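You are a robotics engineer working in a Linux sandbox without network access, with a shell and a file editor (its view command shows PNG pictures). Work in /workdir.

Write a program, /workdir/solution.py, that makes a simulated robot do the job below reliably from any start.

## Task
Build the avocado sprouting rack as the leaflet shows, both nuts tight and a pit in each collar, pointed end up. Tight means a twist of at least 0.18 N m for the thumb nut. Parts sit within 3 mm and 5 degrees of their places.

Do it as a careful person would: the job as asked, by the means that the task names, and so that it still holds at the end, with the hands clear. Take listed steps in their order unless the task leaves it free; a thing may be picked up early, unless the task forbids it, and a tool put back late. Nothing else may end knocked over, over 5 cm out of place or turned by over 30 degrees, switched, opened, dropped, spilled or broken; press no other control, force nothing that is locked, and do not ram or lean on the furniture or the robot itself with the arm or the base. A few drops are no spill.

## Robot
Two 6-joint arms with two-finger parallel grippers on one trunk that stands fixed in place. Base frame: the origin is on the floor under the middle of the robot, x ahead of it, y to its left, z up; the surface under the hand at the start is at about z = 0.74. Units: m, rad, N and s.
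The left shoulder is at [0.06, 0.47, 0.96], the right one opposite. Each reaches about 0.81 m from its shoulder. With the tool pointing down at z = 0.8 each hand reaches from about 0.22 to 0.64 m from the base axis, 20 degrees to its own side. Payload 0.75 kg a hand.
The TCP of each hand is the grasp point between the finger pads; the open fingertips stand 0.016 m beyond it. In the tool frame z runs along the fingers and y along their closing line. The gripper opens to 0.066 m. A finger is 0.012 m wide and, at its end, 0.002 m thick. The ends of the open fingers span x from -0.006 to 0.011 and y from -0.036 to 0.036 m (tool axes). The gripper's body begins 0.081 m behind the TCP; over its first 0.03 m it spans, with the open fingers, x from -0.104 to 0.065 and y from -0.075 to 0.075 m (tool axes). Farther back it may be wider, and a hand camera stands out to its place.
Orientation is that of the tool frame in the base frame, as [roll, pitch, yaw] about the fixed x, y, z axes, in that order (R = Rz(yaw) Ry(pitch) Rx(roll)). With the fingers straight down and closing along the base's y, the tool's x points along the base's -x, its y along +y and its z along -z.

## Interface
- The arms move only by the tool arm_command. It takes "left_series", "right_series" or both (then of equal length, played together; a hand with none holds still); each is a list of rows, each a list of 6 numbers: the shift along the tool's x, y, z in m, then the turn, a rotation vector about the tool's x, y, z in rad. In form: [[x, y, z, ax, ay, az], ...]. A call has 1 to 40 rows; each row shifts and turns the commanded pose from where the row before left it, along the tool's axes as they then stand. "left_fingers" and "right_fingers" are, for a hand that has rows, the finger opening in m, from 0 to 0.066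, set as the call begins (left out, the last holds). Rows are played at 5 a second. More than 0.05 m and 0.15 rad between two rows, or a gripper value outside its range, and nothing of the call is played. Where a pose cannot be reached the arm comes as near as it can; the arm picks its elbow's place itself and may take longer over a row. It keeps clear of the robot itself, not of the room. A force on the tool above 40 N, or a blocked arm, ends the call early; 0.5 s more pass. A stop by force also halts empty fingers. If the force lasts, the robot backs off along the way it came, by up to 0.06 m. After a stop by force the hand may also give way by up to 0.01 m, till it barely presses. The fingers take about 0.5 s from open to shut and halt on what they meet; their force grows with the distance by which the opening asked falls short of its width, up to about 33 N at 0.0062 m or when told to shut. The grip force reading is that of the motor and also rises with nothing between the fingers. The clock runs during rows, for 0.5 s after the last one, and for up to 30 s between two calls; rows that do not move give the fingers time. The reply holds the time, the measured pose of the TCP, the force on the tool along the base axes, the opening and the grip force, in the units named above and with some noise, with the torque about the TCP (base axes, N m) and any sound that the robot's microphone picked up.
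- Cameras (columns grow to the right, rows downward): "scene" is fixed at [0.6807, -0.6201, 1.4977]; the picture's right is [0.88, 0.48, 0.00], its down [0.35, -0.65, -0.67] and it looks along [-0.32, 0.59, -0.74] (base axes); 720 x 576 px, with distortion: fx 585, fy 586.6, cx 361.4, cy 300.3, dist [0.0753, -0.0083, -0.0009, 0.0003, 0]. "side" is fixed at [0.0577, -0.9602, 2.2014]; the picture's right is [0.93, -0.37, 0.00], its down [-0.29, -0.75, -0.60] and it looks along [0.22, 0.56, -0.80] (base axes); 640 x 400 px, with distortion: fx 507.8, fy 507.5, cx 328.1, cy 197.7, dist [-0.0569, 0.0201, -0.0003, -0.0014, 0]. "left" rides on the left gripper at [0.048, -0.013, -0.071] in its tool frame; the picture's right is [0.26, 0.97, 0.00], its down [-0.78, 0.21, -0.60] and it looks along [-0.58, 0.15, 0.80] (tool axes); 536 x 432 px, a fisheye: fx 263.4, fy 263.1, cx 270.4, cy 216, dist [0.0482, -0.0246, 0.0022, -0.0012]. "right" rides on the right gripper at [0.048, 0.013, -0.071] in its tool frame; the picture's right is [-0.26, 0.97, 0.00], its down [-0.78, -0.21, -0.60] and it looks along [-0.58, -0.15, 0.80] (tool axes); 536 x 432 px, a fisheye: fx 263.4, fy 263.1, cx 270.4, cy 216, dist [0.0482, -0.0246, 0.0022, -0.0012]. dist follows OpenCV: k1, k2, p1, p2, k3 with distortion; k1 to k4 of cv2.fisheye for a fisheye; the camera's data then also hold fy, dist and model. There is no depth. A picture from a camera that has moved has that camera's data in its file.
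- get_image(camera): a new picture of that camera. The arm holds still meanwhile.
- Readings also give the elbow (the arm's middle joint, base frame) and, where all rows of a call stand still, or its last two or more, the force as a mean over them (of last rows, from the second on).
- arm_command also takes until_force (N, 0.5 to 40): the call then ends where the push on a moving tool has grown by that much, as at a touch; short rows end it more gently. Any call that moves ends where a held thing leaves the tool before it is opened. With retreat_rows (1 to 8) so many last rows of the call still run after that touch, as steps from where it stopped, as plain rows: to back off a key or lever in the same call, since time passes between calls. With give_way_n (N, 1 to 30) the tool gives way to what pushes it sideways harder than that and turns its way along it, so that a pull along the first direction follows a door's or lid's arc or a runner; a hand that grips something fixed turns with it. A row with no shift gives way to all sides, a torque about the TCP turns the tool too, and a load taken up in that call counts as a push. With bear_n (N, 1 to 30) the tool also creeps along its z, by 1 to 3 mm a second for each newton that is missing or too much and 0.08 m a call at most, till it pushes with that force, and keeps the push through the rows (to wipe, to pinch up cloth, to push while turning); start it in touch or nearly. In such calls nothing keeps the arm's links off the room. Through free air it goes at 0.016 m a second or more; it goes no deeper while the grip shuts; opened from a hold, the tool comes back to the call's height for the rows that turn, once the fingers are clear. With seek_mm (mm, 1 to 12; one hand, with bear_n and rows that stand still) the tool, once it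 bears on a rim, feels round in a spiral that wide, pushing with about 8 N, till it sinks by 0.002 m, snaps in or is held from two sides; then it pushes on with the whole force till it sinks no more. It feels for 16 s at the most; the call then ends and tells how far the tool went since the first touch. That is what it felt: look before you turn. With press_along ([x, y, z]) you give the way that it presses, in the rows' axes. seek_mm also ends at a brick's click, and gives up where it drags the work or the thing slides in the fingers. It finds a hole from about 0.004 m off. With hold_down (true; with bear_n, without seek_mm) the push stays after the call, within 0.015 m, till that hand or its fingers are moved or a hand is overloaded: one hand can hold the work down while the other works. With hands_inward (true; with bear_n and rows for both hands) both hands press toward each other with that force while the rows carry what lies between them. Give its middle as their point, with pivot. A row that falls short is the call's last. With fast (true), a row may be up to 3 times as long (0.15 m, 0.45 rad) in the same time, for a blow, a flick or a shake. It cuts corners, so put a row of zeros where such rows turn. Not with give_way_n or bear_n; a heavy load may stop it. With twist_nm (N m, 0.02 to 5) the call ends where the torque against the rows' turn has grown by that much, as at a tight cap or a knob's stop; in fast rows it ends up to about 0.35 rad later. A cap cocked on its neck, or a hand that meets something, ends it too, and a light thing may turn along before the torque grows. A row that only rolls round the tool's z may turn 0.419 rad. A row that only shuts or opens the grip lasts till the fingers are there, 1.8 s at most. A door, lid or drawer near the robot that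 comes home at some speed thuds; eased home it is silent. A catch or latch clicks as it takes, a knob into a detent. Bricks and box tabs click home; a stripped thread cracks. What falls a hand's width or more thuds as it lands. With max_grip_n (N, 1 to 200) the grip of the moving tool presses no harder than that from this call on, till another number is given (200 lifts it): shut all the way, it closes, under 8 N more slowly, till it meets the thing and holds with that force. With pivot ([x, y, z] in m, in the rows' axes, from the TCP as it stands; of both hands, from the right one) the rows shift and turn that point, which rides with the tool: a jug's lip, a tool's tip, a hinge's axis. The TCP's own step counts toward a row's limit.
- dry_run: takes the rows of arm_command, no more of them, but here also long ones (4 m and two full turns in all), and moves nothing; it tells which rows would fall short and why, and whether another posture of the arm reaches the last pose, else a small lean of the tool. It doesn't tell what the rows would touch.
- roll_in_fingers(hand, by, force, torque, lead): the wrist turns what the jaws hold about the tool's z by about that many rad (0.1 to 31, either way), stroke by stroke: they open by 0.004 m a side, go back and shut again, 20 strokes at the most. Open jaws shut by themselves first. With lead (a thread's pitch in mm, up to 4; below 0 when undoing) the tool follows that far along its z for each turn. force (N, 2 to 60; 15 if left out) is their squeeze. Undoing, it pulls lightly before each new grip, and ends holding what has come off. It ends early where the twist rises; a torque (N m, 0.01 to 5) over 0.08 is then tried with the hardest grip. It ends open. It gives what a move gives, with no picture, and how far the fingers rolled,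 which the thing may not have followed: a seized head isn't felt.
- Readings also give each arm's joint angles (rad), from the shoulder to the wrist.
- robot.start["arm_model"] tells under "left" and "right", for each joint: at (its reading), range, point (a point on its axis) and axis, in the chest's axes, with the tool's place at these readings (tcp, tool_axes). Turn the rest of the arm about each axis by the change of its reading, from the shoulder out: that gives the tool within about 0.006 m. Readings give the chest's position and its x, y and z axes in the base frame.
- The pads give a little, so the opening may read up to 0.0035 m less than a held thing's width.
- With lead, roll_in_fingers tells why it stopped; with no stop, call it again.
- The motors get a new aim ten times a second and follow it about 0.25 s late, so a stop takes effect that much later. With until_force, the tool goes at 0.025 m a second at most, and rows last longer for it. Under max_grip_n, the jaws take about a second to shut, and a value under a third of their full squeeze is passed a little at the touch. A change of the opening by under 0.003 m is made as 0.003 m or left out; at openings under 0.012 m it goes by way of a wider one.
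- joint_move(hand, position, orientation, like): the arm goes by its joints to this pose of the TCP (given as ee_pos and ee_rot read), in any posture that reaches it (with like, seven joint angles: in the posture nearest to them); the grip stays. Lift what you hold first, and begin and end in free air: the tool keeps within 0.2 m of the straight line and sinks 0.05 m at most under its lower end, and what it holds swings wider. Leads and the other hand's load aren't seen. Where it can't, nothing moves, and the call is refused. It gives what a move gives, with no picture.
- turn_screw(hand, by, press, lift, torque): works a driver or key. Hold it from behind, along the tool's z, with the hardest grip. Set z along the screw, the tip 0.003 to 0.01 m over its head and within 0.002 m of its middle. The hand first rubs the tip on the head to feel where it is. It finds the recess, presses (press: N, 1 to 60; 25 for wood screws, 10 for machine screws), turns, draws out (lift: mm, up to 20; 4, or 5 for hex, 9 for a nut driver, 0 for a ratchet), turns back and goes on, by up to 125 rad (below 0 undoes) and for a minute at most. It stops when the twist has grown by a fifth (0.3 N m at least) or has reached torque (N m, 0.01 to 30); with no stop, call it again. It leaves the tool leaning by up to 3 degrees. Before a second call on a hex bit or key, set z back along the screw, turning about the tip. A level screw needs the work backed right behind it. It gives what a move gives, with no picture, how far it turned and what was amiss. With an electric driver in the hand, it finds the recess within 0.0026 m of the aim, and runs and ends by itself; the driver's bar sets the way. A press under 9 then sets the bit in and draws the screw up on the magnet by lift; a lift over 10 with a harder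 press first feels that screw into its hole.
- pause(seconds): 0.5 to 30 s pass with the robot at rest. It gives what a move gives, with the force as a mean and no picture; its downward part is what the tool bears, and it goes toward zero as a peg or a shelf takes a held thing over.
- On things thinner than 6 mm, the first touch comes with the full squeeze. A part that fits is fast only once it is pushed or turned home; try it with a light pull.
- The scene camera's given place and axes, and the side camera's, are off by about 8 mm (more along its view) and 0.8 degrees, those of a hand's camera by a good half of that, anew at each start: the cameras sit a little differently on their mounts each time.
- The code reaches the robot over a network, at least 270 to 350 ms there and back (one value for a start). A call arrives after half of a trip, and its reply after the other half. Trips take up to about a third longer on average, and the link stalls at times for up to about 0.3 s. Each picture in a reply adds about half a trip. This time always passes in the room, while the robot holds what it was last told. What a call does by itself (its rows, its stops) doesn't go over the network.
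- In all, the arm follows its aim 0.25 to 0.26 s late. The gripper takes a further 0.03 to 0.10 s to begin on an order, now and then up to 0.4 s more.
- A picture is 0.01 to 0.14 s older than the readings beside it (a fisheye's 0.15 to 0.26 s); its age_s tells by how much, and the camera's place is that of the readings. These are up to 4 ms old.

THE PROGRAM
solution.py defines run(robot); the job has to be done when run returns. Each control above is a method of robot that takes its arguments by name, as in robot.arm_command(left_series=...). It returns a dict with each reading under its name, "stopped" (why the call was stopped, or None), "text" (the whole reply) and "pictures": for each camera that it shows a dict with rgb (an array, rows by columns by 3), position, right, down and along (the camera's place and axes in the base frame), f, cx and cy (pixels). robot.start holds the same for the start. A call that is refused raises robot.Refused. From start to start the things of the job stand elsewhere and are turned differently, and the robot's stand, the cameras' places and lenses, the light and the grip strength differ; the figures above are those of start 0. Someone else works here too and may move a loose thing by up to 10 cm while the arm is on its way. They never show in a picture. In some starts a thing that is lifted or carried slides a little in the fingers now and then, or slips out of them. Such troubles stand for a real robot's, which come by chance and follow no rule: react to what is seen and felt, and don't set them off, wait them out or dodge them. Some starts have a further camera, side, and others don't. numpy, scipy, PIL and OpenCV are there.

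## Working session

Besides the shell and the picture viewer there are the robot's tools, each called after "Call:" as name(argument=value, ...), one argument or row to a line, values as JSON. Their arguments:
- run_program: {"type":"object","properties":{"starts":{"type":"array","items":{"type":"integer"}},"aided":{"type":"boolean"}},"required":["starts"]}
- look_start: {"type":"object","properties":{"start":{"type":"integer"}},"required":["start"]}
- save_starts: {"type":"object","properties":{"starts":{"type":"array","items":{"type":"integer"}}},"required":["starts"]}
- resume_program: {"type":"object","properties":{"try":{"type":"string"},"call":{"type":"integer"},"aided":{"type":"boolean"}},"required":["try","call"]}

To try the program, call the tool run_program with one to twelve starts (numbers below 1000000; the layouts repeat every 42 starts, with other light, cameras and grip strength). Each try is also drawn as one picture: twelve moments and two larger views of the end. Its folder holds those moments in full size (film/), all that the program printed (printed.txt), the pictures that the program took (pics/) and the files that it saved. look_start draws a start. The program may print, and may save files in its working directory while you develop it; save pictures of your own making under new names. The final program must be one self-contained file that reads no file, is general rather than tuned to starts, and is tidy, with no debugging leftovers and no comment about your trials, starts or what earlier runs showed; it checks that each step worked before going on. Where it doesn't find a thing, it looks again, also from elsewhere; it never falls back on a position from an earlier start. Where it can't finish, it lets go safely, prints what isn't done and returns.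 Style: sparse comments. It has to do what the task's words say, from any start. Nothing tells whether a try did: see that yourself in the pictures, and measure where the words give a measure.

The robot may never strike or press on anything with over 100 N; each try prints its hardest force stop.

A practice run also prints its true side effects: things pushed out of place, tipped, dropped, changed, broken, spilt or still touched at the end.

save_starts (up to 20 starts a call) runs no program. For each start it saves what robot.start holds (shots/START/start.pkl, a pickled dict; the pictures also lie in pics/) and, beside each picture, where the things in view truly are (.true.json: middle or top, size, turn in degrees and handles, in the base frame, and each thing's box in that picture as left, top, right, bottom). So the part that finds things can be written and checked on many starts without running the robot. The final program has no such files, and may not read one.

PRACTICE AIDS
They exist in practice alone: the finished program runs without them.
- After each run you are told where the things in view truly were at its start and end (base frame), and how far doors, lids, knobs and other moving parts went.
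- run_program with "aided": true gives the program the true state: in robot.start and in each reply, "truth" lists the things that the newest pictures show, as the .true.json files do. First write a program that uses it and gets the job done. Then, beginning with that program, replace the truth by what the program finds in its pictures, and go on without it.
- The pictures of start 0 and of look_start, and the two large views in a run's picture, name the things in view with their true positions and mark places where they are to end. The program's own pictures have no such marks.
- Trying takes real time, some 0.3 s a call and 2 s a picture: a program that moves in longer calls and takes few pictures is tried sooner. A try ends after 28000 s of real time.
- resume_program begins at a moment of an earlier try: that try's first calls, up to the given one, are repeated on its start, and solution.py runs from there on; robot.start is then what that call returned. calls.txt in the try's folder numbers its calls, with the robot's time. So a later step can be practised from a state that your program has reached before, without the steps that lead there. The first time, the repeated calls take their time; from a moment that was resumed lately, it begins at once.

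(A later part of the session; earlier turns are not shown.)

```bash
cd /workdir && cat src/a_geom.py src/b_errors.py src/c_arm.py
```

```text
"""Builds the avocado sprouting rack: posts, rail, nuts, vases, collars, pits."""
import collections
import contextlib
import copy
import functools
import itertools

import cv2
import numpy as np
from scipy.linalg import block_diag
from scipy.spatial import KDTree
from scipy.spatial.transform import Rotation

MM = 1e-3
DEG = np.pi / 180
TABLE = 0.74
UP = np.array([0.0, 0.0, 1.0])
SIDE = {"right": 1, "left": -1}
OTHER = {"right": "left", "left": "right"}
OPEN = 0.066


class Failed(Exception):
    """A step that did not work."""


class NoWay(Failed):
    """A pose that an arm cannot get to."""


class Twisted(Failed):
    """A turn that ended at the twist asked for."""


class Slipped(Failed):
    """A move that ended as the fingers lost what they held."""


class Missing(Failed):
    """A part that the pictures or the fingers don't find where it is thought to be."""

    def __init__(self, thing):
        super().__init__(f"the {thing.kind} is not where it should be")
        self.thing = thing


# ---------------------------------------------------------------- geometry

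def norm(v):
    return np.linalg.norm(v, axis=-1)


def unit(v):
    return v / (norm(v)[..., None] + 1e-12)


def turn(v):
    return cv2.Rodrigues(np.asarray(v, float))[0]


def turn_of(R):
    return Rotation.from_matrix(R).as_rotvec()


def rot_y(a):
    c, s = np.cos(a), np.sin(a)
    return np.array([[c, 0, s], [0, 1, 0], [-s, 0, c]])


def rot_z(a):
    c, s = np.cos(a), np.sin(a)
    return np.array([[c, -s, 0], [s, c, 0], [0, 0, 1]])


def wrap(a, period=2 * np.pi):
    return (a + period / 2) % period - period / 2


class Pose:
    def __init__(self, p=(0, 0, 0), R=np.eye(3)):
        self.p, self.R = np.array(p, float), np.array(R, float)

    def __matmul__(self, other):
        if isinstance(other, Pose):
            return Pose(self.p + self.R @ other.p, self.R @ other.R)
        return np.asarray(other) @ self.R.T + self.p

    @property
    def inv(self):
        return Pose(-self.p @ self.R, self.R.T)

    @property
    def yaw(self):
        return np.arctan2(self.R[1, 0], self.R[0, 0])

    @property
    def lean(self):
        return np.arccos(np.clip(self.R[2, 2], -1, 1))

    def shifted(self, d):
        return Pose(self.p + d, self.R)

    def plus(self, x):
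        return Pose(self.p + x[:3], turn(x[3:]) @ self.R)

    def minus(self, other):
        return np.r_[self.p - other.p, turn_of(self.R @ other.R.T)]

    def change_from(self, other):
        return Pose(self.p, turn(turn_of(self.R @ other.R.T))) @ Pose(-other.p)


def upright(p, yaw=0.0):
    return Pose(p, rot_z(yaw))


def tool_pose(p, heading, tilt=0.0):
    """Fingers down, leaning by tilt towards the heading in which the hand camera looks."""
    return Pose(p, rot_z(heading) @ rot_y(np.pi - tilt))


# ---------------------------------------------------------------- kinematics

UPPER_ARM = np.array([0.06, 0.0, 0.3])
FOREARM = 0.3
HAND = 0.1997
Q_LOW = np.array([-2.9, -1.6, 0.4, -1.9, 0.16, -2.85])
Q_HIGH = np.array([2.9, 1.18, 2.9, 1.9, 2.0, 2.85])


def shoulder(hand):
    return np.array([0.06, -0.47 * SIDE[hand], 0.96])


def chain(hand, q):
    """Tool pose, and a point on and the direction of each joint's axis."""
    R0 = rot_z(q[0])
    R1 = R0 @ rot_y(q[1])
    R2 = R1 @ rot_y(q[2])
    R3 = R2 @ rot_z(q[3])
    R4 = R3 @ rot_y(q[4])
    s = shoulder(hand)
    e = s + R1 @ UPPER_ARM
    w = e + R2[:, 2] * FOREARM
    axes = np.array([UP, R1[:, 1], R2[:, 1], R3[:, 2], R4[:, 1], R4[:, 2]])
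    return Pose(w + R4[:, 2] * HAND, R4 @ rot_z(q[5])), np.array([s, s, e, w, w, w]), axes


def forward(hand, q):
    return chain(hand, q)[0]


def inverse(hand, pose, near=None):
    """Joint angles with the elbow up, or None out of reach."""
    w = pose.p - pose.R[:, 2] * HAND - shoulder(hand)
    a, d = norm(UPPER_ARM), norm(w)
    cos = (d * d - a * a - FOREARM ** 2) / (2 * a * FOREARM)
    if abs(cos) >= 1:
        return None
    bend, offset = np.arccos(cos), np.arctan2(UPPER_ARM[0], UPPER_ARM[2])
    q0 = np.arctan2(w[1], w[0])
    q1 = np.arctan2(norm(w[:2]), w[2]) - np.arctan2(FOREARM * np.sin(bend), a + FOREARM * cos) - offset
    q2 = bend + offset
    M = (rot_z(q0) @ rot_y(q1 + q2)).T @ pose.R
    q = np.array([q0, q1, q2, np.arctan2(M[1, 2], M[0, 2]), np.arccos(np.clip(M[2, 2], -1, 1)),
                  np.arctan2(M[2, 1], -M[2, 0])])
    if near is not None:
        flipped = q * [1, 1, 1, 1, -1, 1] + [0, 0, 0, np.pi, 0, np.pi]
        q = min((near + wrap(c - near) for c in (q, flipped)), key=lambda c: norm(c - near))
    return q


def weight_torque(hand, q):
    tool, points, axes = chain(hand, q)
    masses = ((1, 0.8, 0.3 * points[1] + 0.7 * points[2]), (2, 0.75, 0.4 * points[2] + 0.6 * points[3]),
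              (5, 0.8, points[3] + tool.R @ [-0.01, 0, 0.085]))
    torque = np.zeros(6)
    for link, mass, centre in masses:
        arm = centre - points
        torque += (np.arange(6) <= link) * 9.81 * mass * (axes[:, 1] * arm[:, 0] - axes[:, 0] * arm[:, 1])
    return torque


class ArmErrors:
    """Joint offsets, bending under weight and the camera's seat: what separates reading and truth."""

    SPREAD = np.r_[[0.025, 0.012, 0.012, 0.06, 0.04, 0.04], [1e-4, 0.001, 0.002, 0.01, 0.01, 1e-4],
                   [0.005] * 3, [0.007] * 3]

    def __init__(self, hand, start):
        self.hand, self.x = hand, np.zeros(len(self.SPREAD))
        self.expected, self.spread = self.x.copy(), self.SPREAD.copy()
        self.nominal_mount = tool_reading(start, hand).inv @ camera_reading(start["pictures"][hand])

    def bend(self, q):
        return self.x[:6] + self.x[6:12] * weight_torque(self.hand, q)

    def tool(self, q):
        return forward(self.hand, q + self.bend(q))

    def joints(self, pose, near):
        q = inverse(self.hand, pose, near)
        return None if q is None else q - self.bend(q)

    @property
    def mount(self):
        return self.nominal_mount.plus(self.x[12:18])

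    def camera(self, q):
        return self.tool(q) @ self.mount

    def camera_slopes(self, q):
        tool, points, axes = chain(self.hand, q + self.bend(q))
        joints = np.vstack([np.cross(axes, tool @ self.mount.p - points).T, axes.T])
        return np.hstack([joints, joints * weight_torque(self.hand, q), np.kron(np.eye(2), tool.R)])


def tool_reading(reply, hand):
    return Pose(reply[f"{hand}_ee_pos"], Rotation.from_euler("xyz", reply[f"{hand}_ee_rot"]).as_matrix())


def camera_reading(picture):
    axes = np.array([picture["right"], picture["down"], picture["along"]]).T
    return Pose(picture["position"], Rotation.from_matrix(axes).as_matrix())


# ---------------------------------------------------------------- motion

TIP = np.array([3.4, 0, 15.7]) * MM
FRICTION = np.array([3.5, 9.0, 7.0, 1.0, 0.5, 2.5]) * 1e-3
SAG = np.array([0.0, 2.6, 2.6, 8.0, 8.0, 0.0]) * 1e-3


class Arm:
    """One arm, commanded in true poses; what its motors read is mapped through the calibration."""

    def __init__(self, rig, hand):
        self.rig, self.hand = rig, hand
        self.errors = ArmErrors(hand, rig.last)
        self.order = self.q - self.sag(self.q)
        self.held = self.hold = self.white = None

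    def reading(self, name):
        return self.rig.last[f"{self.hand}_{name}"]

    @property
    def q(self):
        a, s = self.reading("joint angles"), SIDE[self.hand]
        rough = np.array([s * a[0], a[1], a[3], s * a[4], a[5], s * a[6]])
        q = inverse(self.hand, tool_reading(self.rig.last, self.hand), rough)
        return rough if q is None else q

    @property
    def pose(self):
        return self.errors.tool(self.q)

    @property
    def width(self):
        return self.reading("grip_width")

    @property
    def lead(self):
        """How far the motors' aim lies ahead of the joints: taken up by friction, or pressing."""
        return self.order - self.q + self.sag(self.q)

    @property
    def body(self):
        return Thing("hand", gripper(round(self.width / MM)), self.pose)

    @property
    def limbs(self):
        return [self.body, forearm(self.hand, self.q)]

    def bulk(self):
        """Points on the hand and on what it holds, in the tool frame, and the room that each needs."""
        hand = self.body.shape
        load = self.hold.inv @ self.held.shape.hull if self.held else np.zeros((0, 3))
        return np.vstack([hand.points, load]), np.r_[hand.room, np.zeros(len(load))]

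    def sag(self, q):
        return SAG * weight_torque(self.hand, q)

    def joints(self, pose, near=None):
        q = self.errors.joints(pose, self.q if near is None else near)
        if q is None:
            raise Failed(f"out of the {self.hand} arm's reach")
        return q

    def send(self, orders, fingers=None, **options):
        rows, longest = [], np.array([0.036, 0.125]) * (3 if options.get("fast") else 1)
        for a, b in zip([self.order, *orders], orders):
            for n in itertools.count(1):
                poses = [forward(self.hand, q) for q in np.linspace(a, b, n + 1)]
                steps = np.array([np.r_[s.p, turn_of(s.R)] for s in (c.inv @ d for c, d in zip(poses, poses[1:]))])
                if (norm(steps.reshape(-1, 2, 3)) < longest).all():
                    break
            rows += steps.tolist()
        if fingers is not None:
            options[f"{self.hand}_fingers"] = float(np.clip(fingers, 0, OPEN))
        self.order = orders[-1]
        for first in range(0, len(rows), 40):
            reply = self.rig.call("arm_command", **{f"{self.hand}_series": rows[first:first + 40]}, **options)
            if reply["stopped"]:
                self.order = self.q - self.sag(self.q)
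                stop = Twisted if "torque grew" in reply["stopped"] else Slipped if "left the tool" in reply["stopped"] else Failed
                raise stop(f"the {self.hand} arm {reply['stopped']}")

    def follow(self, path, free=True, **options):
        """Runs through joint angles, leading each joint by its friction."""
        q, lead, orders = self.q, np.clip(self.lead, -FRICTION, FRICTION), []
        for ahead in path:
            lead = np.clip(lead + 8 * (ahead - q), -FRICTION, FRICTION)
            q = ahead
            orders.append(q + lead - self.sag(q))
        self.send(orders + orders[-1:], **options)
        if free:
            self.rest()

    def rest(self):
        """In free air no more than friction can hold a joint back."""
        self.order = self.order - self.lead + np.clip(self.lead, -1.3 * FRICTION - 0.003, 1.3 * FRICTION + 0.003)

    def trace(self, poses, **options):
        self.follow(list(itertools.accumulate(poses, lambda q, pose: self.joints(pose, q), initial=self.q))[1:], **options)

    def move(self, goal, step=0.02, **options):
        start, change = self.pose, goal.minus(self.pose)
        n = 1 + int(max(norm(change[:3]) / step, norm(change[3:]) / (4 * step)))
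        self.trace([start.plus(change * i / n) for i in range(1, n + 1)], **options)

    def rise(self, height, step=0.02, **options):
        self.move(within_reach(self.hand, self.pose.shifted(UP * height)), step, **options)

    def settle(self, goal, tolerance, points=TIP[None], tries=8):
        """Creeps up on a pose close by, till points of the tool are level with it within the tolerance."""
        lead = np.clip(self.lead, -FRICTION, FRICTION)
        for _ in range(tries):
            if norm((goal @ points - self.pose @ points) * [1, 1, 0.35]).max() < tolerance:
                break
            error = self.joints(goal) - self.q
            wanted = np.where(abs(error) > 1.5e-3, np.sign(error) * FRICTION, lead)
            self.send([self.order + 0.7 * error + 0.8 * (wanted - lead)] * 2)
            lead = wanted
        say('      settled', _, ((self.pose @ points - goal @ points) / MM).round(1).ravel())  # dev

    def relax(self):
        """Stops pressing, without moving."""
        self.send([self.q - self.sag(self.q) + np.clip(self.lead, -FRICTION, FRICTION) * 0.3] * 2)

    def fingers(self, width, rows=3, **options):
        self.send([self.order] * rows, fingers=width, **options)


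class Rig:
    """The robot and its latest readings."""

    def __init__(self, robot):
        self.robot, self.last = robot, robot.start
        self.arms = {hand: Arm(self, hand) for hand in SIDE}

    def call(self, name, **arguments):
        try:
            reply = getattr(self.robot, name)(**arguments)
        except self.robot.Refused as refusal:
            raise Failed(f"{name} was refused: {refusal}") from None
        if "left_ee_pos" in reply:
            self.last = reply
            for arm in self.arms.values():
                if arm.held:
                    arm.held.pose = arm.pose @ arm.hold.inv
        return reply

    def picture(self, camera):
        return self.call("get_image", camera=camera)["pictures"][camera]
```

```bash
cd /workdir && cat src/d_view.py src/e_slam.py src/f_shapes.py src/f_shapez.py
```

```text
# ---------------------------------------------------------------- pictures

# Sections of a finger in the tool frame: z, x from, x to, and y from, y to beyond half the opening.
FINGER = np.array([[15.7, -1.5, 8.3, -0.2, 2], [0, -7, 11.3, 1.4, 8.5], [-15, -12.5, 14.3, 2.9, 15],
                   [-27, -18, 16.5, 4.1, 20], [-38, -28, 24.5, 5.3, 25], [-48, -28, 24, 6.3, 28],
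                   [-73, -23, 19, 7, 30]]) * MM
FINGER_EDGES = np.array([[[-1.5, -0.17, 15.7], [-19.8, 4.96, -34.3]], [[0, -0.17, 15.7], [6.7, -0.17, 15.7]],
                         [[8.24, 1.93, 15.7], [14.25, 15, -14.3]]]) * MM


def finger_corners(width):
    """Corners of both fingers' sections: (finger, section, corner, xyz)."""
    one = FINGER[:, [[1, 3, 0], [1, 4, 0], [2, 4, 0], [2, 3, 0]]] + [0, width / 2, 0]
    return np.array([one, one * [1, -1, 1]])


class View:
    """A hand camera's picture with its lens and its pose."""

    def __init__(self, picture, arm):
        self.rgb = np.ascontiguousarray(picture["rgb"], np.float32)
        self.focal = np.array([picture["f"], picture["fy"]])
        self.middle = np.array([picture["cx"], picture["cy"]])
        self.dist = picture["dist"]
        self.hand, self.width, self.white = arm.hand, arm.width, arm.white
        q = inverse(arm.hand, camera_reading(picture) @ arm.errors.nominal_mount.inv, arm.q)
        self.q = arm.q if q is None else q
        self.pose = arm.errors.camera(self.q)
        self.blocked = arm.rig.arms[OTHER[arm.hand]].body
        self.mask(arm.errors.mount)

    def stretch(self, angle):
        k, a2 = self.dist, angle * angle
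        return 1 + a2 * (k[0] + a2 * (k[1] + a2 * (k[2] + a2 * k[3])))

    def pixels(self, local):
        r = np.hypot(local[..., 0], local[..., 1]) + 1e-12
        angle = np.arctan2(r, local[..., 2])
        return self.middle + self.focal * local[..., :2] * (angle * self.stretch(np.minimum(angle, 1.4)) / r)[..., None]

    def project(self, points):
        return self.pixels((points - self.pose.p) @ self.pose.R)

    def rays(self, pixels):
        xy = (pixels - self.middle) / self.focal
        r = angle = norm(xy) + 1e-12
        for _ in range(6):
            angle = r / self.stretch(angle)
        return np.concatenate([xy * (np.sin(angle) / r)[..., None], np.cos(angle)[..., None]], -1)

    def mask(self, mount, margin=3):
        """Marks the pixels that show neither the fingers nor the lens's dark corners."""
        free = np.zeros(self.rgb.shape[:2], np.uint8)
        cv2.circle(free, np.int32(self.middle), int(1.09 * self.focal[0]), 1, -1)
        corners = finger_corners(self.width)
        rings = np.concatenate([corners, (corners + np.roll(corners, 1, 2)) / 2], 2)
        for finger in self.pixels(mount.inv @ rings):
            for pair in zip(finger, finger[1:]):
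                cv2.fillConvexPoly(free, cv2.convexHull(np.int32(np.concatenate(pair) + 0.5)), 0)
        free[-25:] = 0
        self.free = cv2.erode(free, np.ones((2 * margin + 1,) * 2, np.uint8), borderValue=0)

    def shows(self, pixels):
        at = np.clip(pixels + 0.5, 0, np.array(self.free.shape[::-1]) - 1).astype(int)
        return self.free[at[..., 1], at[..., 0]] > 0

    def colours(self, pixels):
        flat = np.float32(pixels).reshape(-1, 2)
        rows = np.resize(flat, (len(flat) // 256 + 1, 256, 2))
        colours = cv2.remap(self.rgb, rows, None, cv2.INTER_LINEAR).reshape(-1, 3)
        return colours[:len(flat)].reshape(*pixels.shape[:-1], 3)


class Edges:
    """The contrast across the picture of a model's edges, up to some pixels to either side."""

    def __init__(self, view, points, tangents, reach):
        self.view, self.points, self.reach = view, points, reach
        self.at = view.project(points)
        moved = (view.project(points[:, None] + 1e-5 * np.eye(3)) - self.at[:, None]) / 1e-5
        along = unit(np.einsum("nij,ni->nj", moved, tangents))
        self.across = along[:, ::-1] * [1, -1]
        self.slopes = np.einsum("nij,nj->ni", moved, self.across)
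        line = self.at[:, None] + np.arange(-reach - 2, reach + 3)[:, None] * self.across[:, None]
        strip = view.colours(line[:, :, None] + np.array([-1.5, 0, 1.5])[:, None] * along[:, None, None]).mean(2)
        self.contrast = norm(strip[:, 2:] - strip[:, :-2]) / (norm(strip).mean(1, keepdims=True) + 40)

    def by_pose(self, origin):
        return np.hstack([self.slopes, np.cross(self.points - origin, self.slopes)])

    def nearest(self):
        """Offset in pixels and strength, from 0 to 1, of the likeliest edge for each point."""
        before, here, after = self.contrast[:, :-2], self.contrast[:, 1:-1], self.contrast[:, 2:]
        offsets = np.arange(-self.reach, self.reach + 1)
        strength = (here >= before) * (here > after) * here ** 2 / (here ** 2 + 0.06 ** 2)
        best = np.arange(len(here)), (strength * np.sqrt(here) * np.exp(-2 * (offsets / self.reach) ** 2)).argmax(1)
        a, b, c = before[best], here[best], after[best]
        return offsets[best[1]] + np.clip((c - a) / (2 * (2 * b - a - c) + 1e-9), -0.5, 0.5), strength[best]


def finger_equations(view, mount, reach):
    """Normal equations in the camera's seat from the outlines of the open fingers."""
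    view.pose = mount
    lines = np.concatenate([(FINGER_EDGES + [0, view.width / 2, 0]) * [1, s, 1] for s in (1, -1)])
    points = np.linspace(lines[:, 0], lines[:, 1], 14)[1:-1].reshape(-1, 3)
    edges = Edges(view, points, np.tile(lines[:, 1] - lines[:, 0], (12, 1)), reach)
    offset, strength = edges.nearest()
    J, weight = edges.by_pose(mount.p), strength / (0.35 ** 2 + (2 * offset / reach) ** 2)
    return J.T * weight @ J, J.T @ (weight * offset)


# ---------------------------------------------------------------- self-calibration

POSE_NOISE = np.array([0.3 * MM] * 3 + [0.08 * DEG] * 3)


def features(view):
    grey = (255 * (cv2.cvtColor(view.rgb, cv2.COLOR_RGB2GRAY) / 255) ** 0.7).astype(np.uint8)
    sift = cv2.SIFT_create(900, contrastThreshold=0.012, edgeThreshold=8, enable_precise_upscale=True)
    points, looks = sift.detectAndCompute(grey, cv2.erode(view.free, np.ones((25, 25), np.uint8)))
    if not points:
        return np.zeros((0, 3)), np.zeros((0, 128), np.float32)
    return view.rays(np.array([p.pt for p in points])), np.sqrt(looks / (looks.sum(1, keepdims=True) + 1e-6))


def matches(a, b):
    if min(len(a), len(b)) < 10:
        return np.zeros((2, 0), int)
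    distance = np.sqrt(np.maximum(2 - 2 * a @ b.T, 0))
    best, two = distance.argmin(1), np.partition(distance, 1, axis=1)
    good = np.flatnonzero((two[:, 0] < 0.8 * two[:, 1]) & (distance.argmin(0)[best] == np.arange(len(a))))
    return np.array([good, best[good]])


def sight_errors(R, p, rays, points):
    """Angles between rays and the points they should meet, with slopes by camera pose and by point."""
    side = unit(np.cross(rays, [0.0, 1.0, 0.0]))
    across = np.einsum("nij,nkj->nki", R, np.stack([side, np.cross(rays, side)], 1))
    offset = points - p
    by_point = across / norm(offset)[:, None, None]
    by_pose = np.concatenate([-by_point, np.cross(across, unit(offset)[:, None])], 2)
    return np.einsum("nki,ni->nk", by_point, offset), by_pose, by_point


class Calibration:
    """Finds both arms' errors, and landmarks in the room, from pictures taken all over the table."""

    def __init__(self, views, errors):
        self.views, self.errors = views, errors
        self.noise = np.zeros((len(views), 6))
        self.fingers = {hand: self.blend([v for v in views if v.hand == hand]) for hand in SIDE}
        self.rays, self.looks = zip(*map(features, views))
        self.follow(self.align_pairs())
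        self.adjust()
        for view in views:
            view.mask(errors[view.hand].mount)

    @staticmethod
    def blend(views):
        """A picture in which only the dark fingers stay sharp."""
        view = copy.copy(views[0])
        view.rgb = np.float32(np.percentile([v.rgb for v in views], 80, axis=0))
        return view

    def cameras(self):
        for view, noise in zip(self.views, self.noise):
            view.pose = self.errors[view.hand].camera(view.q).plus(noise)
        return np.array([v.pose.R for v in self.views]), np.array([v.pose.p for v in self.views])

    def update(self, normal, gradient, reach=0):
        """One Gauss-Newton step from normal equations in the camera poses; returns their change."""
        n, k = len(self.views), len(ArmErrors.SPREAD)
        slopes = np.hstack([np.zeros((6 * n, 2 * k)), np.eye(6 * n)])
        for i, view in enumerate(self.views):
            first = k * list(SIDE).index(view.hand)
            slopes[6 * i:6 * i + 6, first:first + k] = self.errors[view.hand].camera_slopes(view.q)
        spread = np.concatenate([self.errors[h].spread for h in SIDE] + [np.tile(POSE_NOISE, n)])
        now = np.concatenate([self.errors[h].x - self.errors[h].expected for h in SIDE] + [self.noise.ravel()])
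        normal, gradient = slopes.T @ normal @ slopes + np.diag(spread ** -2), slopes.T @ gradient + now / spread ** 2
        for i, hand in enumerate(SIDE if reach else ()):
            seat = slice(i * k + k - 6, i * k + k)
            more = finger_equations(self.fingers[hand], self.errors[hand].mount, reach)
            normal[seat, seat] += more[0]
            gradient[seat] += more[1]
        step = -spread * np.linalg.solve(normal * spread * spread[:, None], gradient * spread)
        for i, hand in enumerate(SIDE):
            self.errors[hand].x += step[i * k:i * k + k]
        self.noise += step[2 * k:].reshape(n, 6)
        return (slopes @ step).reshape(n, 6)

    def align_pairs(self):
        """Makes matched rays meet; returns the matches that do."""
        n = len(self.views)
        pairs = [(i, j, matches(self.looks[i], self.looks[j])) for i in range(n) for j in range(i)
                 if 0.02 < norm(self.views[i].pose.p - self.views[j].pose.p) < 0.4]
        pairs = [pair for pair in pairs if pair[2].shape[1] >= 12]
        for scale in np.geomspace(0.05, 0.002, 9):
            R, p = self.cameras()
            normal, gradient, good = np.zeros((6 * n, 6 * n)), np.zeros(6 * n), []
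            for i, j, (a, b) in pairs:
                u, v = self.rays[i][a] @ R[i].T, self.rays[j][b] @ R[j].T
                length, line = norm(p[j] - p[i]), unit(p[j] - p[i])
                error = np.cross(u, v) @ line
                shift = (np.cross(u, v) - error[:, None] * line) / length
                J = np.hstack([-shift, np.cross(u, np.cross(v, line)), shift, np.cross(v, np.cross(line, u))])
                weight = 0.3 / (scale ** 2 + error ** 2)
                at = np.r_[6 * i:6 * i + 6, 6 * j:6 * j + 6]
                normal[np.ix_(at, at)] += J.T * weight @ J
                gradient[at] += J.T @ (weight * error)
                good += [((i, x), (j, y)) for x, y in zip(a[abs(error) < scale * 1.5], b[abs(error) < scale * 1.5])]
            self.update(normal, gradient)
        return good

    def follow(self, good):
        """Joins matches into landmarks that at least three pictures show."""
        groups = {}
        for a, b in good:
            first, second = groups.setdefault(a, {a}), groups.setdefault(b, {b})
            if first is not second and not {i for i, _ in first} & {i for i, _ in second}:
                first |= second
                groups.update(dict.fromkeys(second, first))
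        R, p = self.cameras()
        points, seen = [], []
        for group in {id(g): g for g in groups.values() if len(g) >= 3}.values():
            views = [i for i, _ in group]
            rays = np.array([R[i] @ self.rays[i][k] for i, k in group])
            across = np.eye(3) - rays[:, :, None] * rays[:, None]
            if np.linalg.eigvalsh(across.sum(0))[0] > 0.02:
                point = np.linalg.solve(across.sum(0), np.einsum("nij,nj->i", across, p[views]))
                if norm(unit(point - p[views]) - rays).max() < 0.02:
                    seen += [(i, k, len(points)) for i, k in group]
                    points.append(point)
        if len(points) < 60:
            raise Failed("the hand cameras show too little to calibrate the arms")
        self.points, self.seen = np.array(points), np.array(seen)

    def adjust(self):
        view, _, point = self.seen.T
        rays = np.array([self.rays[i][k] for i, k, _ in self.seen])
        n, m = len(self.views), len(self.points)
        for reach in (0, 0, 0, 20, 12, 6, 3, 3):
            R, p = self.cameras()
            error, by_pose, by_point = sight_errors(R[view], p[view], rays, self.points[point])
            weight = 1 / (0.0015 ** 2 + (error ** 2).sum(1))
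            J = np.concatenate([by_pose, by_point, error[..., None]], 2)
            blocks = np.einsum("n,nki,nkj->nij", weight, J, J)
            own, shared, mixed = np.zeros((n, 10, 10)), np.zeros((m, 10, 10)), np.zeros((m, n, 6, 3))
            np.add.at(own, view, blocks)
            np.add.at(shared, point, blocks)
            mixed[point, view] = blocks[:, :6, 6:9]
            mixed = mixed.reshape(m, 6 * n, 3)
            loose = np.linalg.inv(shared[:, 6:9, 6:9] + np.eye(3))
            carried = mixed @ loose
            normal = block_diag(*own[:, :6, :6]) - np.tensordot(carried, mixed, ([0, 2], [0, 2]))
            gradient = own[:, :6, 9].ravel() - np.einsum("mik,mk->i", carried, shared[:, 6:9, 9])
            change = self.update(normal, gradient, reach).ravel()
            self.points -= np.einsum("mij,mj->mi", loose, shared[:, 6:9, 9] + change @ mixed)
        self.cameras()
        self.error, self.loose = norm(error), loose


# ---------------------------------------------------------------- shapes

class Sweep:
    """A solid or a hole whose section, round, square or a board's, grows by a margin that changes with height."""

    def __init__(self, section, profile, x=0.0, hole=False):
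        self.section, self.x, self.hole = section, x * MM, hole
        self.margin, self.z = np.array(profile, float).T * MM
        self.board = None if isinstance(section, str) else np.array(section, float) * MM

    def ring(self):
        if self.board is not None:
            half = np.vstack([self.board[::-1], self.board * [-1, 1]])
            points = np.vstack([half, -half])
            a = unit(np.roll(points, -1, 0) - points)[:, ::-1] * [1, -1]
            b = np.roll(a, 1, 0)
            return points, (a + b) / (1 + (a * b).sum(1))[:, None]
        if self.section == "square":
            return np.zeros((4, 2)), np.array([[1.0, 1], [-1, 1], [-1, -1], [1, -1]])
        a = np.linspace(0, 2 * np.pi, 48, endpoint=False)
        return np.zeros((48, 2)), np.c_[np.cos(a), np.sin(a)] * 1.001

    def edges(self):
        """Both ends of each edge and the normals of the faces that meet in it."""
        points, outward = self.ring()
        flat = points + outward * self.margin[:, None, None] + [self.x, 0]
        corners = np.dstack([flat, np.broadcast_to(self.z[:, None], flat.shape[:2])])
        onward = np.roll(corners, -1, 1)
        faces = unit(np.cross(onward[:-1] - corners[1:], onward[1:] - corners[:-1])) * (-1 if self.hole else 1)
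        cap = np.broadcast_to(UP, faces[:1].shape)
        capped = np.concatenate([-cap, faces, cap])
        rings = np.stack([corners, onward, capped[:-1], capped[1:]], 2)
        seams = np.stack([corners[:-1], corners[1:], faces, np.roll(faces, 1, 1)], 2)
        return np.concatenate([rings, seams]).reshape(-1, 4, 3)

    def distance(self, points):
        x, y, z = abs(points[..., 0] - self.x), abs(points[..., 1]), points[..., 2]
        if self.board is not None:
            side = np.maximum(y - np.interp(x, *self.board.T), x - self.board[-1, 0])
        else:
            side = np.maximum(x, y) if self.section == "square" else np.hypot(x, y)
        side = side - np.interp(z, self.z, self.margin)
        ends = np.maximum(self.z[0] - z, z - self.z[-1])
        if self.hole:
            return np.maximum(side, ends - MM)
        return np.hypot(np.maximum(side, 0), np.maximum(ends, 0)) + np.minimum(np.maximum(side, ends), 0)


class Shape:
    """A part, standing on z = 0, with points along all its edges."""

    def __init__(self, *sweeps, spacing=2 * MM):
        self.sweeps = sweeps
        edges = np.concatenate([s.edges() for s in sweeps])
        length = norm(edges[:, 1] - edges[:, 0])
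        count = np.ceil(length / spacing).astype(int)
        a, b, *normals = np.repeat(edges, count, 0).transpose(1, 0, 2)
        share = np.concatenate([(np.arange(n) + 0.5) / n for n in count])
        self.points, self.tangents, self.normals = a + share[:, None] * (b - a), unit(b - a), np.array(normals)
        self.lengths = np.repeat(length / count, count)
        self.sharp = (self.normals[0] * self.normals[1]).sum(1) < np.cos(35 * DEG)
        self.box = np.array([self.points.min(0), self.points.max(0)])
        self.height = self.box[1, 2]
        self.hull = self.points[np.unique(self.points // (6 * MM), axis=0, return_index=True)[1]]
        inside = np.random.default_rng(0).uniform(*self.box, (3000, 3))
        self.inside = inside[self.distance(inside) < -MM][:100]

    def distance(self, points, holes=True):
        d = np.min([s.distance(points) for s in self.sweeps if not s.hole], 0)
        return np.max([d] + [-s.distance(points) for s in self.sweeps if s.hole and holes], 0)

    def outline(self, eye):
        """Indices of the points on creases that face the eye and on the silhouette."""
        front = np.einsum("kni,ni->kn", self.normals, eye - self.points) > 0
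        return np.flatnonzero((front[0] != front[1]) | (self.sharp & front[0]))

    def hides(self, points, eye):
        rays, enter, leave = crossing(self.box, points, eye)
        hidden = enter < leave
        steps = enter[hidden, None] + (leave - enter)[hidden, None] * np.linspace(0, 1, 20) ** 1.5
        hidden[hidden] = (self.distance(points[hidden, None] + steps[..., None] * rays[hidden, None]) < -0.25 * MM).any(1)
        return hidden


def crossing(box, points, eye):
    """The rays from points to the eye, and where they enter and leave a box."""
    rays = unit(eye - points)
    bounds = (box[:, None] - points) / (rays + 1e-12)
    return rays, np.maximum(bounds.min(0).max(1), 1.2 * MM), np.minimum(bounds.max(0).min(1), norm(eye - points))


class Gripper:
    """A gripper's bulk at an opening in mm: boxes, and points on them with the room that each needs."""

    BODY = np.array([[[-22, -77, -97], [30, 77, -73]], [[30, -32, -100], [66, 32, -69]], [[-104, -28, -138], [-60, 28, -94]],
                     [[-60, -25, -133], [20, 25, -97]], [[-45, -45, -245], [45, 45, -132]]]) * MM

    def __init__(self, opening):
        corners = finger_corners(opening * MM)
        rings = np.linspace(corners[:, :-1], corners[:, 1:], 4, axis=2)
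        slices = np.concatenate([rings[:, :, :-1], rings[:, :, 1:]], 3).reshape(-1, 8, 3)
        self.boxes = np.concatenate([self.BODY, np.stack([slices.min(1), slices.max(1)], 1)])
        self.box = np.array([self.boxes.min((0, 1)), self.boxes.max((0, 1))])
        points = [np.linspace(rings, np.roll(rings, 1, 3), 3, endpoint=False).reshape(-1, 3)]
        for low, high in self.BODY:
            inside = np.stack(np.meshgrid(*(np.linspace(a, b, 2 + int((b - a) / 0.016)) for a, b in zip(low, high))), -1)
            points.append(inside[((inside == low) | (inside == high)).any(-1)])
        self.points = np.concatenate(points)
        self.room = np.interp(self.points[:, 2], [-0.07, -0.02, 0.01], [7 * MM, 1.5 * MM, 0])

    def distance(self, points):
        beyond = np.maximum(self.boxes[:, 0] - points[:, None], points[:, None] - self.boxes[:, 1])
        return norm(np.maximum(beyond, 0)).min(1)

    def hides(self, points, eye):
        return np.any([np.less(*crossing(box + [[-1.5 * MM], [1.5 * MM]], points, eye)[1:]) for box in self.boxes], 0)


gripper = functools.cache(Gripper)


SLOTS = np.array([-99, -33, 33, 99])
SOCKETS = np.array([-152, 152])

# In mm, as the cameras see them: chamfers are left out.
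BASE = Shape(Sweep([(164, 39), (168.2, 37.9), (171.3, 34.8), (172.4, 30.6)], [(0, 0), (0, 20.7)]),
             *(Sweep("round", [(23.5, 16), (23.5, 20.7)], x, hole=True) for x in SLOTS),
             *(Sweep("square", [(7.5, 5.5), (7.5, 20.7)], x, hole=True) for x in SOCKETS))
RAIL = Shape(Sweep([(118, 29.9), (140, 14.9), (166, 14.9), (170, 10.8)], [(0, 0.5), (0, 10.6)]),
             *(Sweep("round", [(23, 0.5), (23, 10.6)], x, hole=True) for x in SLOTS),
             *(Sweep("round", [(3.3, 0.5), (3.3, 10.6)], x, hole=True) for x in SOCKETS))
POST = Shape(Sweep("square", [(6.8, 0.3), (6.8, 15), (9.8, 15), (9.8, 74.3)]), Sweep("round", [(2.5, 74.3), (2.5, 96)]))
LIMB = Shape(Sweep("round", [(40, 0), (40, 320)]), spacing=40 * MM)
HOLDER = Shape(Sweep([(60, 20), (60.1, 19.9)], [(0, -4), (0, 15)]))
NUT = Shape(Sweep("round", [(8.3, 0), (8.3, 7.2), (12.2, 7.2), (12.2, 19.7)]), Sweep("round", [(3.1, 0), (3.1, 19.7)], hole=True))
VASE = Shape(Sweep("round", [(21.9, 0), (21.9, 109.7)]), Sweep("round", [(19.8, 5), (19.8, 109.7)], hole=True))
COLLAR = Shape(Sweep("round", [(17.4, 0), (17.4, 8.2), (27.5, 8.2), (27.5, 19.6)]),
               Sweep("round", [(12.7, 0), (12.7, 10), (21.2, 19.6)], hole=True))
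PIT = Shape(Sweep("round", [(7, 0), (12.4, 2.5), (15.5, 7), (17.1, 12), (17.5, 18), (16.6, 25), (13.6, 32), (9.2, 38.5),
                            (4.8, 42.5), (1, 44.5)]))
```

```bash
cd /workdir && cat src/g_fit.py src/h_find.py src/i_scene.py
```

```text
# ---------------------------------------------------------------- fitting shapes to pictures

DICE = np.random.default_rng(0).normal(size=(1500, 6)) * np.linspace(0, 1.3, 1500)[:, None]


def spread(shift, angle, frame=np.eye(3), lever=np.zeros(3)):
    """Square root of a pose's covariance, from spreads in mm and degrees along a frame's axes and about a pivot."""
    root = np.kron(np.eye(2), frame) * np.r_[np.ones(3) * shift * MM, np.ones(3) * angle * DEG]
    root[:3] += np.cross(root[3:], lever, axis=0)
    return root


class Thing:
    def __init__(self, kind, shape, pose):
        self.kind, self.shape, self.pose = kind, shape, pose
        self.support = self.seen = self.tint = 0.0
        self.seat = None

    @property
    def middle(self):
        return self.pose @ self.shape.box.mean(0)

    @property
    def present(self):
        """Whether the last fit met its edges and its colour."""
        return self.seen >= 25 and self.support > (0.35 if self.tint > 0.15 else 0.55)

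    @property
    def gone(self):
        """Whether the last fit clearly missed it."""
        return self.seen >= 80 and self.support < (0.3 if self.tint > 0.1 else 0.5)

    def distance(self, points):
        return self.shape.distance(self.pose.inv @ points)

    def hides(self, points, eye):
        return self.shape.hides(self.pose.inv @ points, self.pose.inv @ eye)

    def outline(self, view, others=(), most=260):
        """Points and tangents, in its own frame, of the edges that a view should show."""
        shape, eye = self.shape, self.pose.inv @ view.pose.p
        at = shape.outline(eye)
        at = at[view.shows(view.project(self.pose @ shape.points[at]))]
        rays = eye - shape.points[at]
        pixels = view.focal[0] * shape.lengths[at] * norm(np.cross(shape.tangents[at], rays)) / norm(rays) ** 2
        at = at[np.diff(np.cumsum(pixels) // max(2.5, pixels.sum() / most), prepend=0) > 0]
        for thing in [self, view.blocked] + [t for t in others if t is not self]:
            at = at[~thing.hides(self.pose @ shape.points[at], view.pose.p)]
        return shape.points[at], shape.tangents[at]

    def edges(self, view, outline, reach):
        return Edges(view, self.pose @ outline[0], outline[1] @ self.pose.R.T, reach)

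    def outlines(self, views, others):
        found = [(view, self.outline(view, others)) for view in views]
        return [(view, outline) for view, outline in found if len(outline[0]) >= 6]


def search(thing, views, root, others=()):
    """Moves a thing to where its edges best meet those in the pictures, trying poses all over the given spread."""
    start = thing.pose
    for scale in (1, 0.5, 0.22, 0.1):
        trials = scale * DICE @ root.T
        score = -0.5 * (np.linalg.solve(root, (trials + thing.pose.minus(start)).T) ** 2).sum(0)
        for view, outline in thing.outlines(views, others):
            outline = [o[::1 + len(o) // 130] for o in outline]
            shifts = thing.edges(view, outline, 1).by_pose(thing.pose.p) @ trials.T
            size = np.percentile(abs(shifts[:, -100:]), 70)
            reach = int(min(3 * size + 3, 60))
            contrast = thing.edges(view, outline, reach).contrast
            merit = cv2.GaussianBlur(contrast ** 2 / (contrast ** 2 + 0.12 ** 2), (0, 1), max(0.6, size / 7))
            merit = np.pad(merit - merit.mean(1, keepdims=True), ((0, 0), (1, 1)))
            at = np.clip(shifts + reach + 2.5, 0, 2 * reach + 4).astype(int)
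            score += 0.7 * np.take_along_axis(merit, at, 1).sum(0)
        thing.pose = thing.pose.plus(trials[score.argmax()])


def refine(roots, views, others=()):
    """Fits things, each within its spread, to the edges; all views but the first may give way a little."""
    bodies = list(roots) + list(views)
    before = [b.pose for b in bodies]
    loose = [*roots.values(), spread(0.01, 0.01), *[spread(1.5, 0.25)] * (len(views) - 1)]
    prior = block_diag(*[np.linalg.inv(root @ root.T) for root in loose])
    for reach in (6, 4, 3, 3, 3):
        if reach != 4:
            outlines = {thing: thing.outlines(views, others) for thing in roots}
        normal, gradient = prior.copy(), prior @ np.concatenate([b.pose.minus(p) for b, p in zip(bodies, before)])
        for i, thing in enumerate(roots):
            thing.support = thing.seen = 0
            for view, outline in outlines[thing]:
                edges = thing.edges(view, outline, reach)
                offset, strength = edges.nearest()
                J = np.hstack([edges.by_pose(thing.pose.p), -edges.by_pose(view.pose.p)])
                weight = 0.3 * strength / (0.4 ** 2 + (1.5 * offset / reach) ** 2) / (1 + (offset / reach) ** 2 * 4)
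                at = np.r_[6 * i + np.arange(6), 6 * bodies.index(view) + np.arange(6)]
                normal[np.ix_(at, at)] += J.T * weight @ J
                gradient[at] -= J.T @ (weight * offset)
                thing.support += (strength * np.exp(-offset ** 2)).sum()
                thing.seen += len(offset)
            thing.support /= max(thing.seen, 1)
        for body, step in zip(bodies, np.linalg.solve(normal, -gradient).reshape(-1, 6)):
            body.pose = body.pose.plus(step)


# ---------------------------------------------------------------- finding things

# Each material's range of tones (log red/green, log blue/green, log green, all against the table's), and its blur.
TONES = {"table": ((0, 0, 0.1), (0.02, 0, -0.3), 0.04),
         "base": ((0.12, -0.08, -0.6), (0.14, -0.1, -1.2), 0.05),
         "rail": ((0.36, -0.23, -0.6), (0.5, -0.39, -1.3), 0.045),
         "post": ((0.43, -0.56, -0.45), (0.51, -0.7, -0.85), 0.045),
         "nut": ((0.38, -0.9, 0), (0.5, -1.5, -0.8), 0.16),
         "vase": ((-0.3, -0.3, -0.9), (0.08, -0.5, -0.7), 0.17),
         "pit": ((0.52, -0.47, -0.6), (0.59, -0.63, -1.1), 0.045),
         "red": ((0.8, -0.2, -0.7), (1.5, -0.55, -1.5), 0.15),
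         "blue": ((0, 0.27, -0.5), (-0.45, 0.58, -1.15), 0.11),
         "yellow": ((0.33, -0.9, 0), (0.4, -2.2, -0.4), 0.14),
         "white": ((0.13, -0.1, 0.3), (0.17, -0.15, 0.1), 0.045)}
COLLARS = ("yellow", "blue", "white", "red")
SHAPES = {"base": BASE, "rail": RAIL, "post": POST, "nut": NUT, "vase": VASE, "pit": PIT, **dict.fromkeys(COLLARS, COLLAR)}
CELL = 2.5 * MM


def grid(low, high, z, cell=CELL):
    x, y = np.meshgrid(np.arange(low[0], high[0], cell), np.arange(low[1], high[1], cell), indexing="ij")
    return np.dstack([x, y, np.full_like(x, z)])


def table_colour(views):
    points = grid((0.38, -0.2), (0.62, 0.2), TABLE, 0.01).reshape(-1, 3)
    colours = np.concatenate([v.colours(v.project(points))[v.shows(v.project(points))] for v in views])
    blue = colours[:, 2] - colours[:, 0] / 2
    return np.median(colours[blue > np.median(blue)], 0)


def likeness(kind, points, views, others=(), slack=1):
    """How much, from 0 to 1, the pictures show a material at each point."""
    a, b, blur = TONES[kind]
    scale = np.array([blur, blur, 0.25]) * slack
    flat = points.reshape(-1, 3)
    total, count = np.zeros(len(flat)), np.full(len(flat), 0.1)
    for view in views:
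        offset = flat - view.pose.p
        at = np.flatnonzero((offset @ view.pose.R[:, 2] > 0.4 * norm(offset)) & (norm(offset) < 0.45))
        pixels = view.project(flat[at])
        shown = view.shows(pixels)
        for thing in others:
            shown[shown] = ~thing.hides(flat[at[shown]], view.pose.p)
        at = at[shown]
        light = np.log((view.colours(pixels[shown]) + 8) / (view.white + 8))
        tone, line = (light[:, [0, 2, 1]] - light[:, 1:2] * [1, 1, 0] - a) / scale, np.subtract(b, a) / scale
        miss = tone - np.clip(tone @ line / (line @ line), 0, 1)[:, None] * line
        weight = (0.25 / np.maximum(norm(offset[at]), 0.15)) ** 2
        total[at] += weight * np.exp(-0.5 * (miss ** 2).sum(1))
        count[at] += weight
    return (total / count).reshape(points.shape[:-1])


def stances(kind, fallen=False):
    """The ways a thing can rest on z = 0."""
    shape = SHAPES[kind]
    if kind in ("base", "rail"):
        return [upright((0, 0, 0), a * DEG) for a in range(-180, 0, 4)]
    if not fallen:
        return [upright((0, 0, 0), a * DEG) for a in range(0, 90 if kind == "post" else 1, 15)]
    side = Pose((-shape.height / 2, 0, shape.box[1, 0]), rot_y(np.pi / 2))
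    return [upright((0, 0, 0), a * DEG) @ side for a in range(0, 360, 15)] + [Pose((0, 0, shape.height), rot_y(np.pi))]


def candidates(kind, poses, views, low, high, count):
    """The poses, shifted over a part of the table, at which a thing's colour fills its shape and ends there."""
    shape, maps, scores = SHAPES[kind], {}, []
    for pose in poses:
        corners = pose @ shape.points[::5]
        bottom, top = corners[:, 2].min(), corners[:, 2].max()
        radius = (abs(corners[:, :2]).max(0) // CELL + 6) * CELL
        score, levels = 1, (0.8,) if top - bottom < 0.03 else (0.08, 0.5, 0.92) if top > 0.845 else (0.3, 0.7)
        for z in (round(bottom + share * (top - bottom), 3) for share in levels):
            if z not in maps:
                maps[z] = likeness(kind, grid(low, high, z), views)
            distance = shape.distance(pose.inv @ grid(-radius, radius + CELL / 2, z), holes=kind != "vase")
            inside, around = distance < 0, (distance > 3 * MM) & (distance < 12 * MM)
            pattern = inside / inside.sum() - around / around.sum()
            score = score * np.maximum(cv2.filter2D(maps[z], -1, pattern, borderType=cv2.BORDER_CONSTANT), 0) ** (1 / len(levels))
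        scores.append(score)
    best, which, found = np.max(scores, 0), np.argmax(scores, 0), []
    places = grid(low, high, 0)
    while len(found) < count and best.max() > 0.04:
        at = np.unravel_index(best.argmax(), best.shape)
        found.append((best[at], poses[which[at]].shifted(places[at])))
        best[norm(places - places[at]) < max(0.018, shape.box[1, 1])] = 0
    return found


def nearest(views, point, count=8):
    """Copies of the closest views that show a point."""
    showing = [view for view in views if view.shows(view.project(point))]
    return [copy.copy(view) for view in sorted(showing, key=lambda view: norm(view.pose.p - point))[:count]]


def tint(thing, views, others):
    """How much the pictures show a thing's colour where it is thought to be."""
    shares = likeness(thing.kind, thing.pose @ thing.shape.inside, views, [t for t in others if t is not thing], 2)
    return np.sort(shares)[len(shares) // 2:].mean()


def find(kind, poses, views, low, high, others, count=1):
    """Up to so many things of a kind, apart from the ones that are known."""
    found = []
    for _, pose in candidates(kind, poses, views, low, high, 2 * count + 6):
        known, tries = others + found, []
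        for yaw in (0, 30, -30) if kind == "post" and pose.lean < 0.5 else (0,):
            thing = Thing(kind, SHAPES[kind], Pose(pose.p, rot_z(yaw * DEG) @ pose.R))
            close, lever = nearest(views, thing.middle), thing.pose.p - thing.middle
            if len(close) >= 3 and not overlaps(thing, known):
                tilt = 0.5 if pose.lean < 0.5 else 5
                search(thing, close, spread([7, 7, 4], [tilt, tilt, 8], lever=lever), known)
                refine({thing: spread(3, [2 * tilt, 2 * tilt, 3], lever=lever)}, close, known)
                thing.tint = tint(thing, close, known)  # dev
                if thing.support > 0.42 and tint(thing, close, known) > 0.45 and not overlaps(thing, known):
                    tries.append(thing)
        found += sorted(tries, key=lambda t: -t.support)[:1]
        if len(found) == count:
            break
    return found


def overlaps(thing, others):
    points = thing.pose @ thing.shape.inside
    return any((other.shape.distance(other.pose.inv @ points, holes=other.shape in (BASE, RAIL)) < 0).mean() > 0.35
               for other in others if other is not thing)


# ---------------------------------------------------------------- the scene

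PARTS = {"base": 1, "rail": 1, **dict.fromkeys(COLLARS, 1), "pit": 4, "vase": 4, "post": 2, "nut": 2}
BENCH = np.array([[0.2, -0.62], [0.76, 0.54]])


class Scene:
    """What is known about the table: its height and bare places, the parts, and whatever else stands on it."""

    def __init__(self):
        self.things, self.table, self.clutter, self.bare = [], TABLE, None, None
        self.lost = [Thing(kind, SHAPES[kind], None) for kind, count in PARTS.items() for _ in range(count)]

    def of(self, kind):
        return [thing for thing in self.things if thing.kind == kind]

    def bears(self, thing):
        return any(other.seat and thing in other.seat.supports for other in self.things)

    def is_loose(self, thing):
        return thing in self.things and not thing.seat and thing.kind not in ("base", "holder")

    def lose(self, thing):
        say('   lost', thing.kind, (thing.pose.p / MM).round(), thing.support, thing.seen, thing.tint)  # dev
        self.things.remove(thing)
        self.lost.append(thing)
        thing.seat = None

    def carry(self, change):
        """Moves the base along with all that stands in it."""
        for thing in self.things:
            if thing.seat or thing.kind == "base":
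                thing.pose = change @ thing.pose

    def discover(self, views, fallen=False):
        for kind in PARTS:
            lost = [thing for thing in self.lost if thing.kind == kind]
            poses = [pose.shifted(UP * (self.table + 4 * MM)) for pose in stances(kind, fallen)]
            for thing, found in zip(lost, find(kind, poses, views, *BENCH, self.things, len(lost)) if lost else ()):
                before, thing.pose = thing.pose, found.pose
                thing.support, thing.tint, thing.seen = found.support, found.tint, found.seen  # dev
                if before and kind == "base":
                    self.carry(thing.pose.change_from(before))
                if before: say('   found', kind, (thing.pose.p / MM).round(), round(thing.pose.lean / DEG), found.support, found.tint)  # dev
                self.lost.remove(thing)
                self.things.append(thing)

    def align(self, views):
        """Shifts the rack to where the first view shows it, and the other views till they agree."""
        frame = ([rail for rail in self.of("rail") if rail.seat] + self.of("base"))[0]
        for view in views:
            before, root = frame.pose, spread([2.5, 2.5, 1.5], [0.02, 0.02, 0.6]) if view is views[0] else spread(3, 0.4)
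            search(frame, [view], root, self.things)
            refine({frame: root}, [view], self.things)
            change, frame.pose = frame.pose.change_from(before), before
            say(f'      align {frame.support:.2f}/{frame.seen}', ((change @ before.p - before.p) / MM).round(1))  # dev
            if frame.seen >= 40 and frame.support > 0.38:
                if view is views[0]:
                    self.carry(change)
                else:
                    view.pose = change.inv @ view.pose
        return views

    def fit(self, roots, views):
        """Updates those of the things that the pictures show."""
        before, views = {thing: thing.pose for thing in roots}, [copy.copy(view) for view in views]
        for thing, root in roots.items():
            search(thing, views, root, self.things)
        refine(roots, views, self.things)
        for thing in roots:
            thing.tint = tint(thing, views, self.things)
        show(roots, before, views, self.things)  # dev
        for thing in roots:
            if not thing.present:
                thing.pose = before[thing]

    def review(self, things, views):
        """Takes the things for lost that pictures ought to show, and don't."""
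        for thing in things:
            close = [view for view in nearest(views, thing.middle, 4) if norm(view.pose.p - thing.middle) < 0.35]
            if len(close) >= 2:
                if thing.seat or thing.kind == "base":
                    self.align(close)
                self.fit({thing: standing(thing)}, close)
                if thing.gone:
                    self.lose(thing)

    def map(self, views, landmarks):
        self.table = self.of("base")[0].pose.p[2] - 0.3 * MM
        a, b = (post.pose for post in self.of("post"))
        if abs(norm(b.p - a.p) - 0.08) < 4 * MM and min(a.p[2], b.p[2]) > self.table + 6 * MM:
            self.things.append(Thing("holder", HOLDER, upright((a.p + b.p) / 2, np.arctan2(*(b.p - a.p)[1::-1]))))
        apart = np.min([t.shape.distance(t.pose.inv @ landmarks, holes=False) for t in self.things], 0) > 0.015
        high = landmarks[apart & (landmarks[:, 2] > self.table + 0.025) & (landmarks[:, 0] > 0.35)]
        self.clutter = KDTree(high[KDTree(high).query(high, 4)[0][:, -1] < 0.04])
        bare = cv2.blur(likeness("table", grid(*BENCH, self.table), views), (3, 3)) > 0.35
        self.bare = cv2.distanceTransform(np.pad(np.uint8(bare), 1), cv2.DIST_L2, 5)[1:-1, 1:-1] * CELL

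    def clearance(self, points, room=0, without=(), also=()):
        """The least distance, up to 4 cm, from points to anything."""
        gap = np.minimum(points[:, 2] - self.table, 0.04)
        if self.clutter is not None:
            gap = np.minimum(gap, self.clutter.query(points, distance_upper_bound=0.06)[0] - 0.015)
        for thing in [t for t in self.things if t not in without] + list(also):
            local = thing.pose.inv @ points
            near = (abs(local - np.clip(local, *thing.shape.box)) < 0.04).all(1)
            if near.any():
                gap[near] = np.minimum(gap[near], thing.shape.distance(local[near]))
        return (gap - room).min()

    def spots(self, thing, count=4):
        """Bare places that lie as close as can be to both shoulders."""
        places, found = grid(*BENCH, self.table)[self.bare > thing.shape.box[1, 0] + 0.018], []
        for other in self.things:
            if other is not thing and len(places):
                places = places[other.distance(places + UP * 0.01) > thing.shape.box[1, 0] + 0.025]
        while len(found) < count and len(places):
            far = np.max([norm(places - shoulder(hand)) for hand in SIDE], 0)
            found.append(places[(np.maximum(far, 0.6) + 0.2 * abs(places[:, 0] - 0.35) + 0.1 * abs(places[:, 1])).argmin()])
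            places = places[norm(places - found[-1]) > 0.04]
        return found


def standing(thing):
    """How far a thing that stands still may be from where it is thought to be."""
    if thing.shape in (BASE, RAIL):
        return spread([1.2, 1.2, 0.1], [0.02, 0.02, 0.4]) if thing.seat or thing.shape is BASE else spread([2.5, 2.5, 0.7], [0.1, 0.1, 0.8])
    if thing.seat:
        return spread([0.8, 0.8, 0.1], [0.3, 0.3, 1], lever=-UP * thing.shape.height)
    return spread([2.5, 2.5, 0.7], [0.3, 0.3, 1.5])


class Seat:
    """Where a part goes in the rack, as a point of each thing that bears it; how deep it goes in, and how true, in mm."""

    def __init__(self, base, anchors, depth, aim, press=2.5):
        self.base, self.anchors, self.supports = base, anchors, list(anchors)
        self.depth, self.aim, self.press = depth * MM, aim * MM, press * MM

    @property
    def pose(self):
        points = [thing.pose @ (np.array(point) * MM) for thing, point in self.anchors.items()]
        along = self.base.pose.R.T @ (points[-1] - points[0])
        yaw = np.arctan2(along[1], along[0]) if norm(along) > 0.1 else 0
        return Pose(np.mean(points, 0), self.base.pose.R @ rot_z(yaw))

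    def miss(self, thing):
        """How far a part lies from here, and how much it leans."""
        return norm(thing.middle - self.pose @ thing.shape.box.mean(0)), (self.pose.inv @ thing.pose).lean


class Spot:
    """A place on the table where a part waits for the other hand, or for a better hold."""

    supports, depth, aim, press = (), 0, 3 * MM, 2.5 * MM

    def __init__(self, pose):
        self.pose = pose
```

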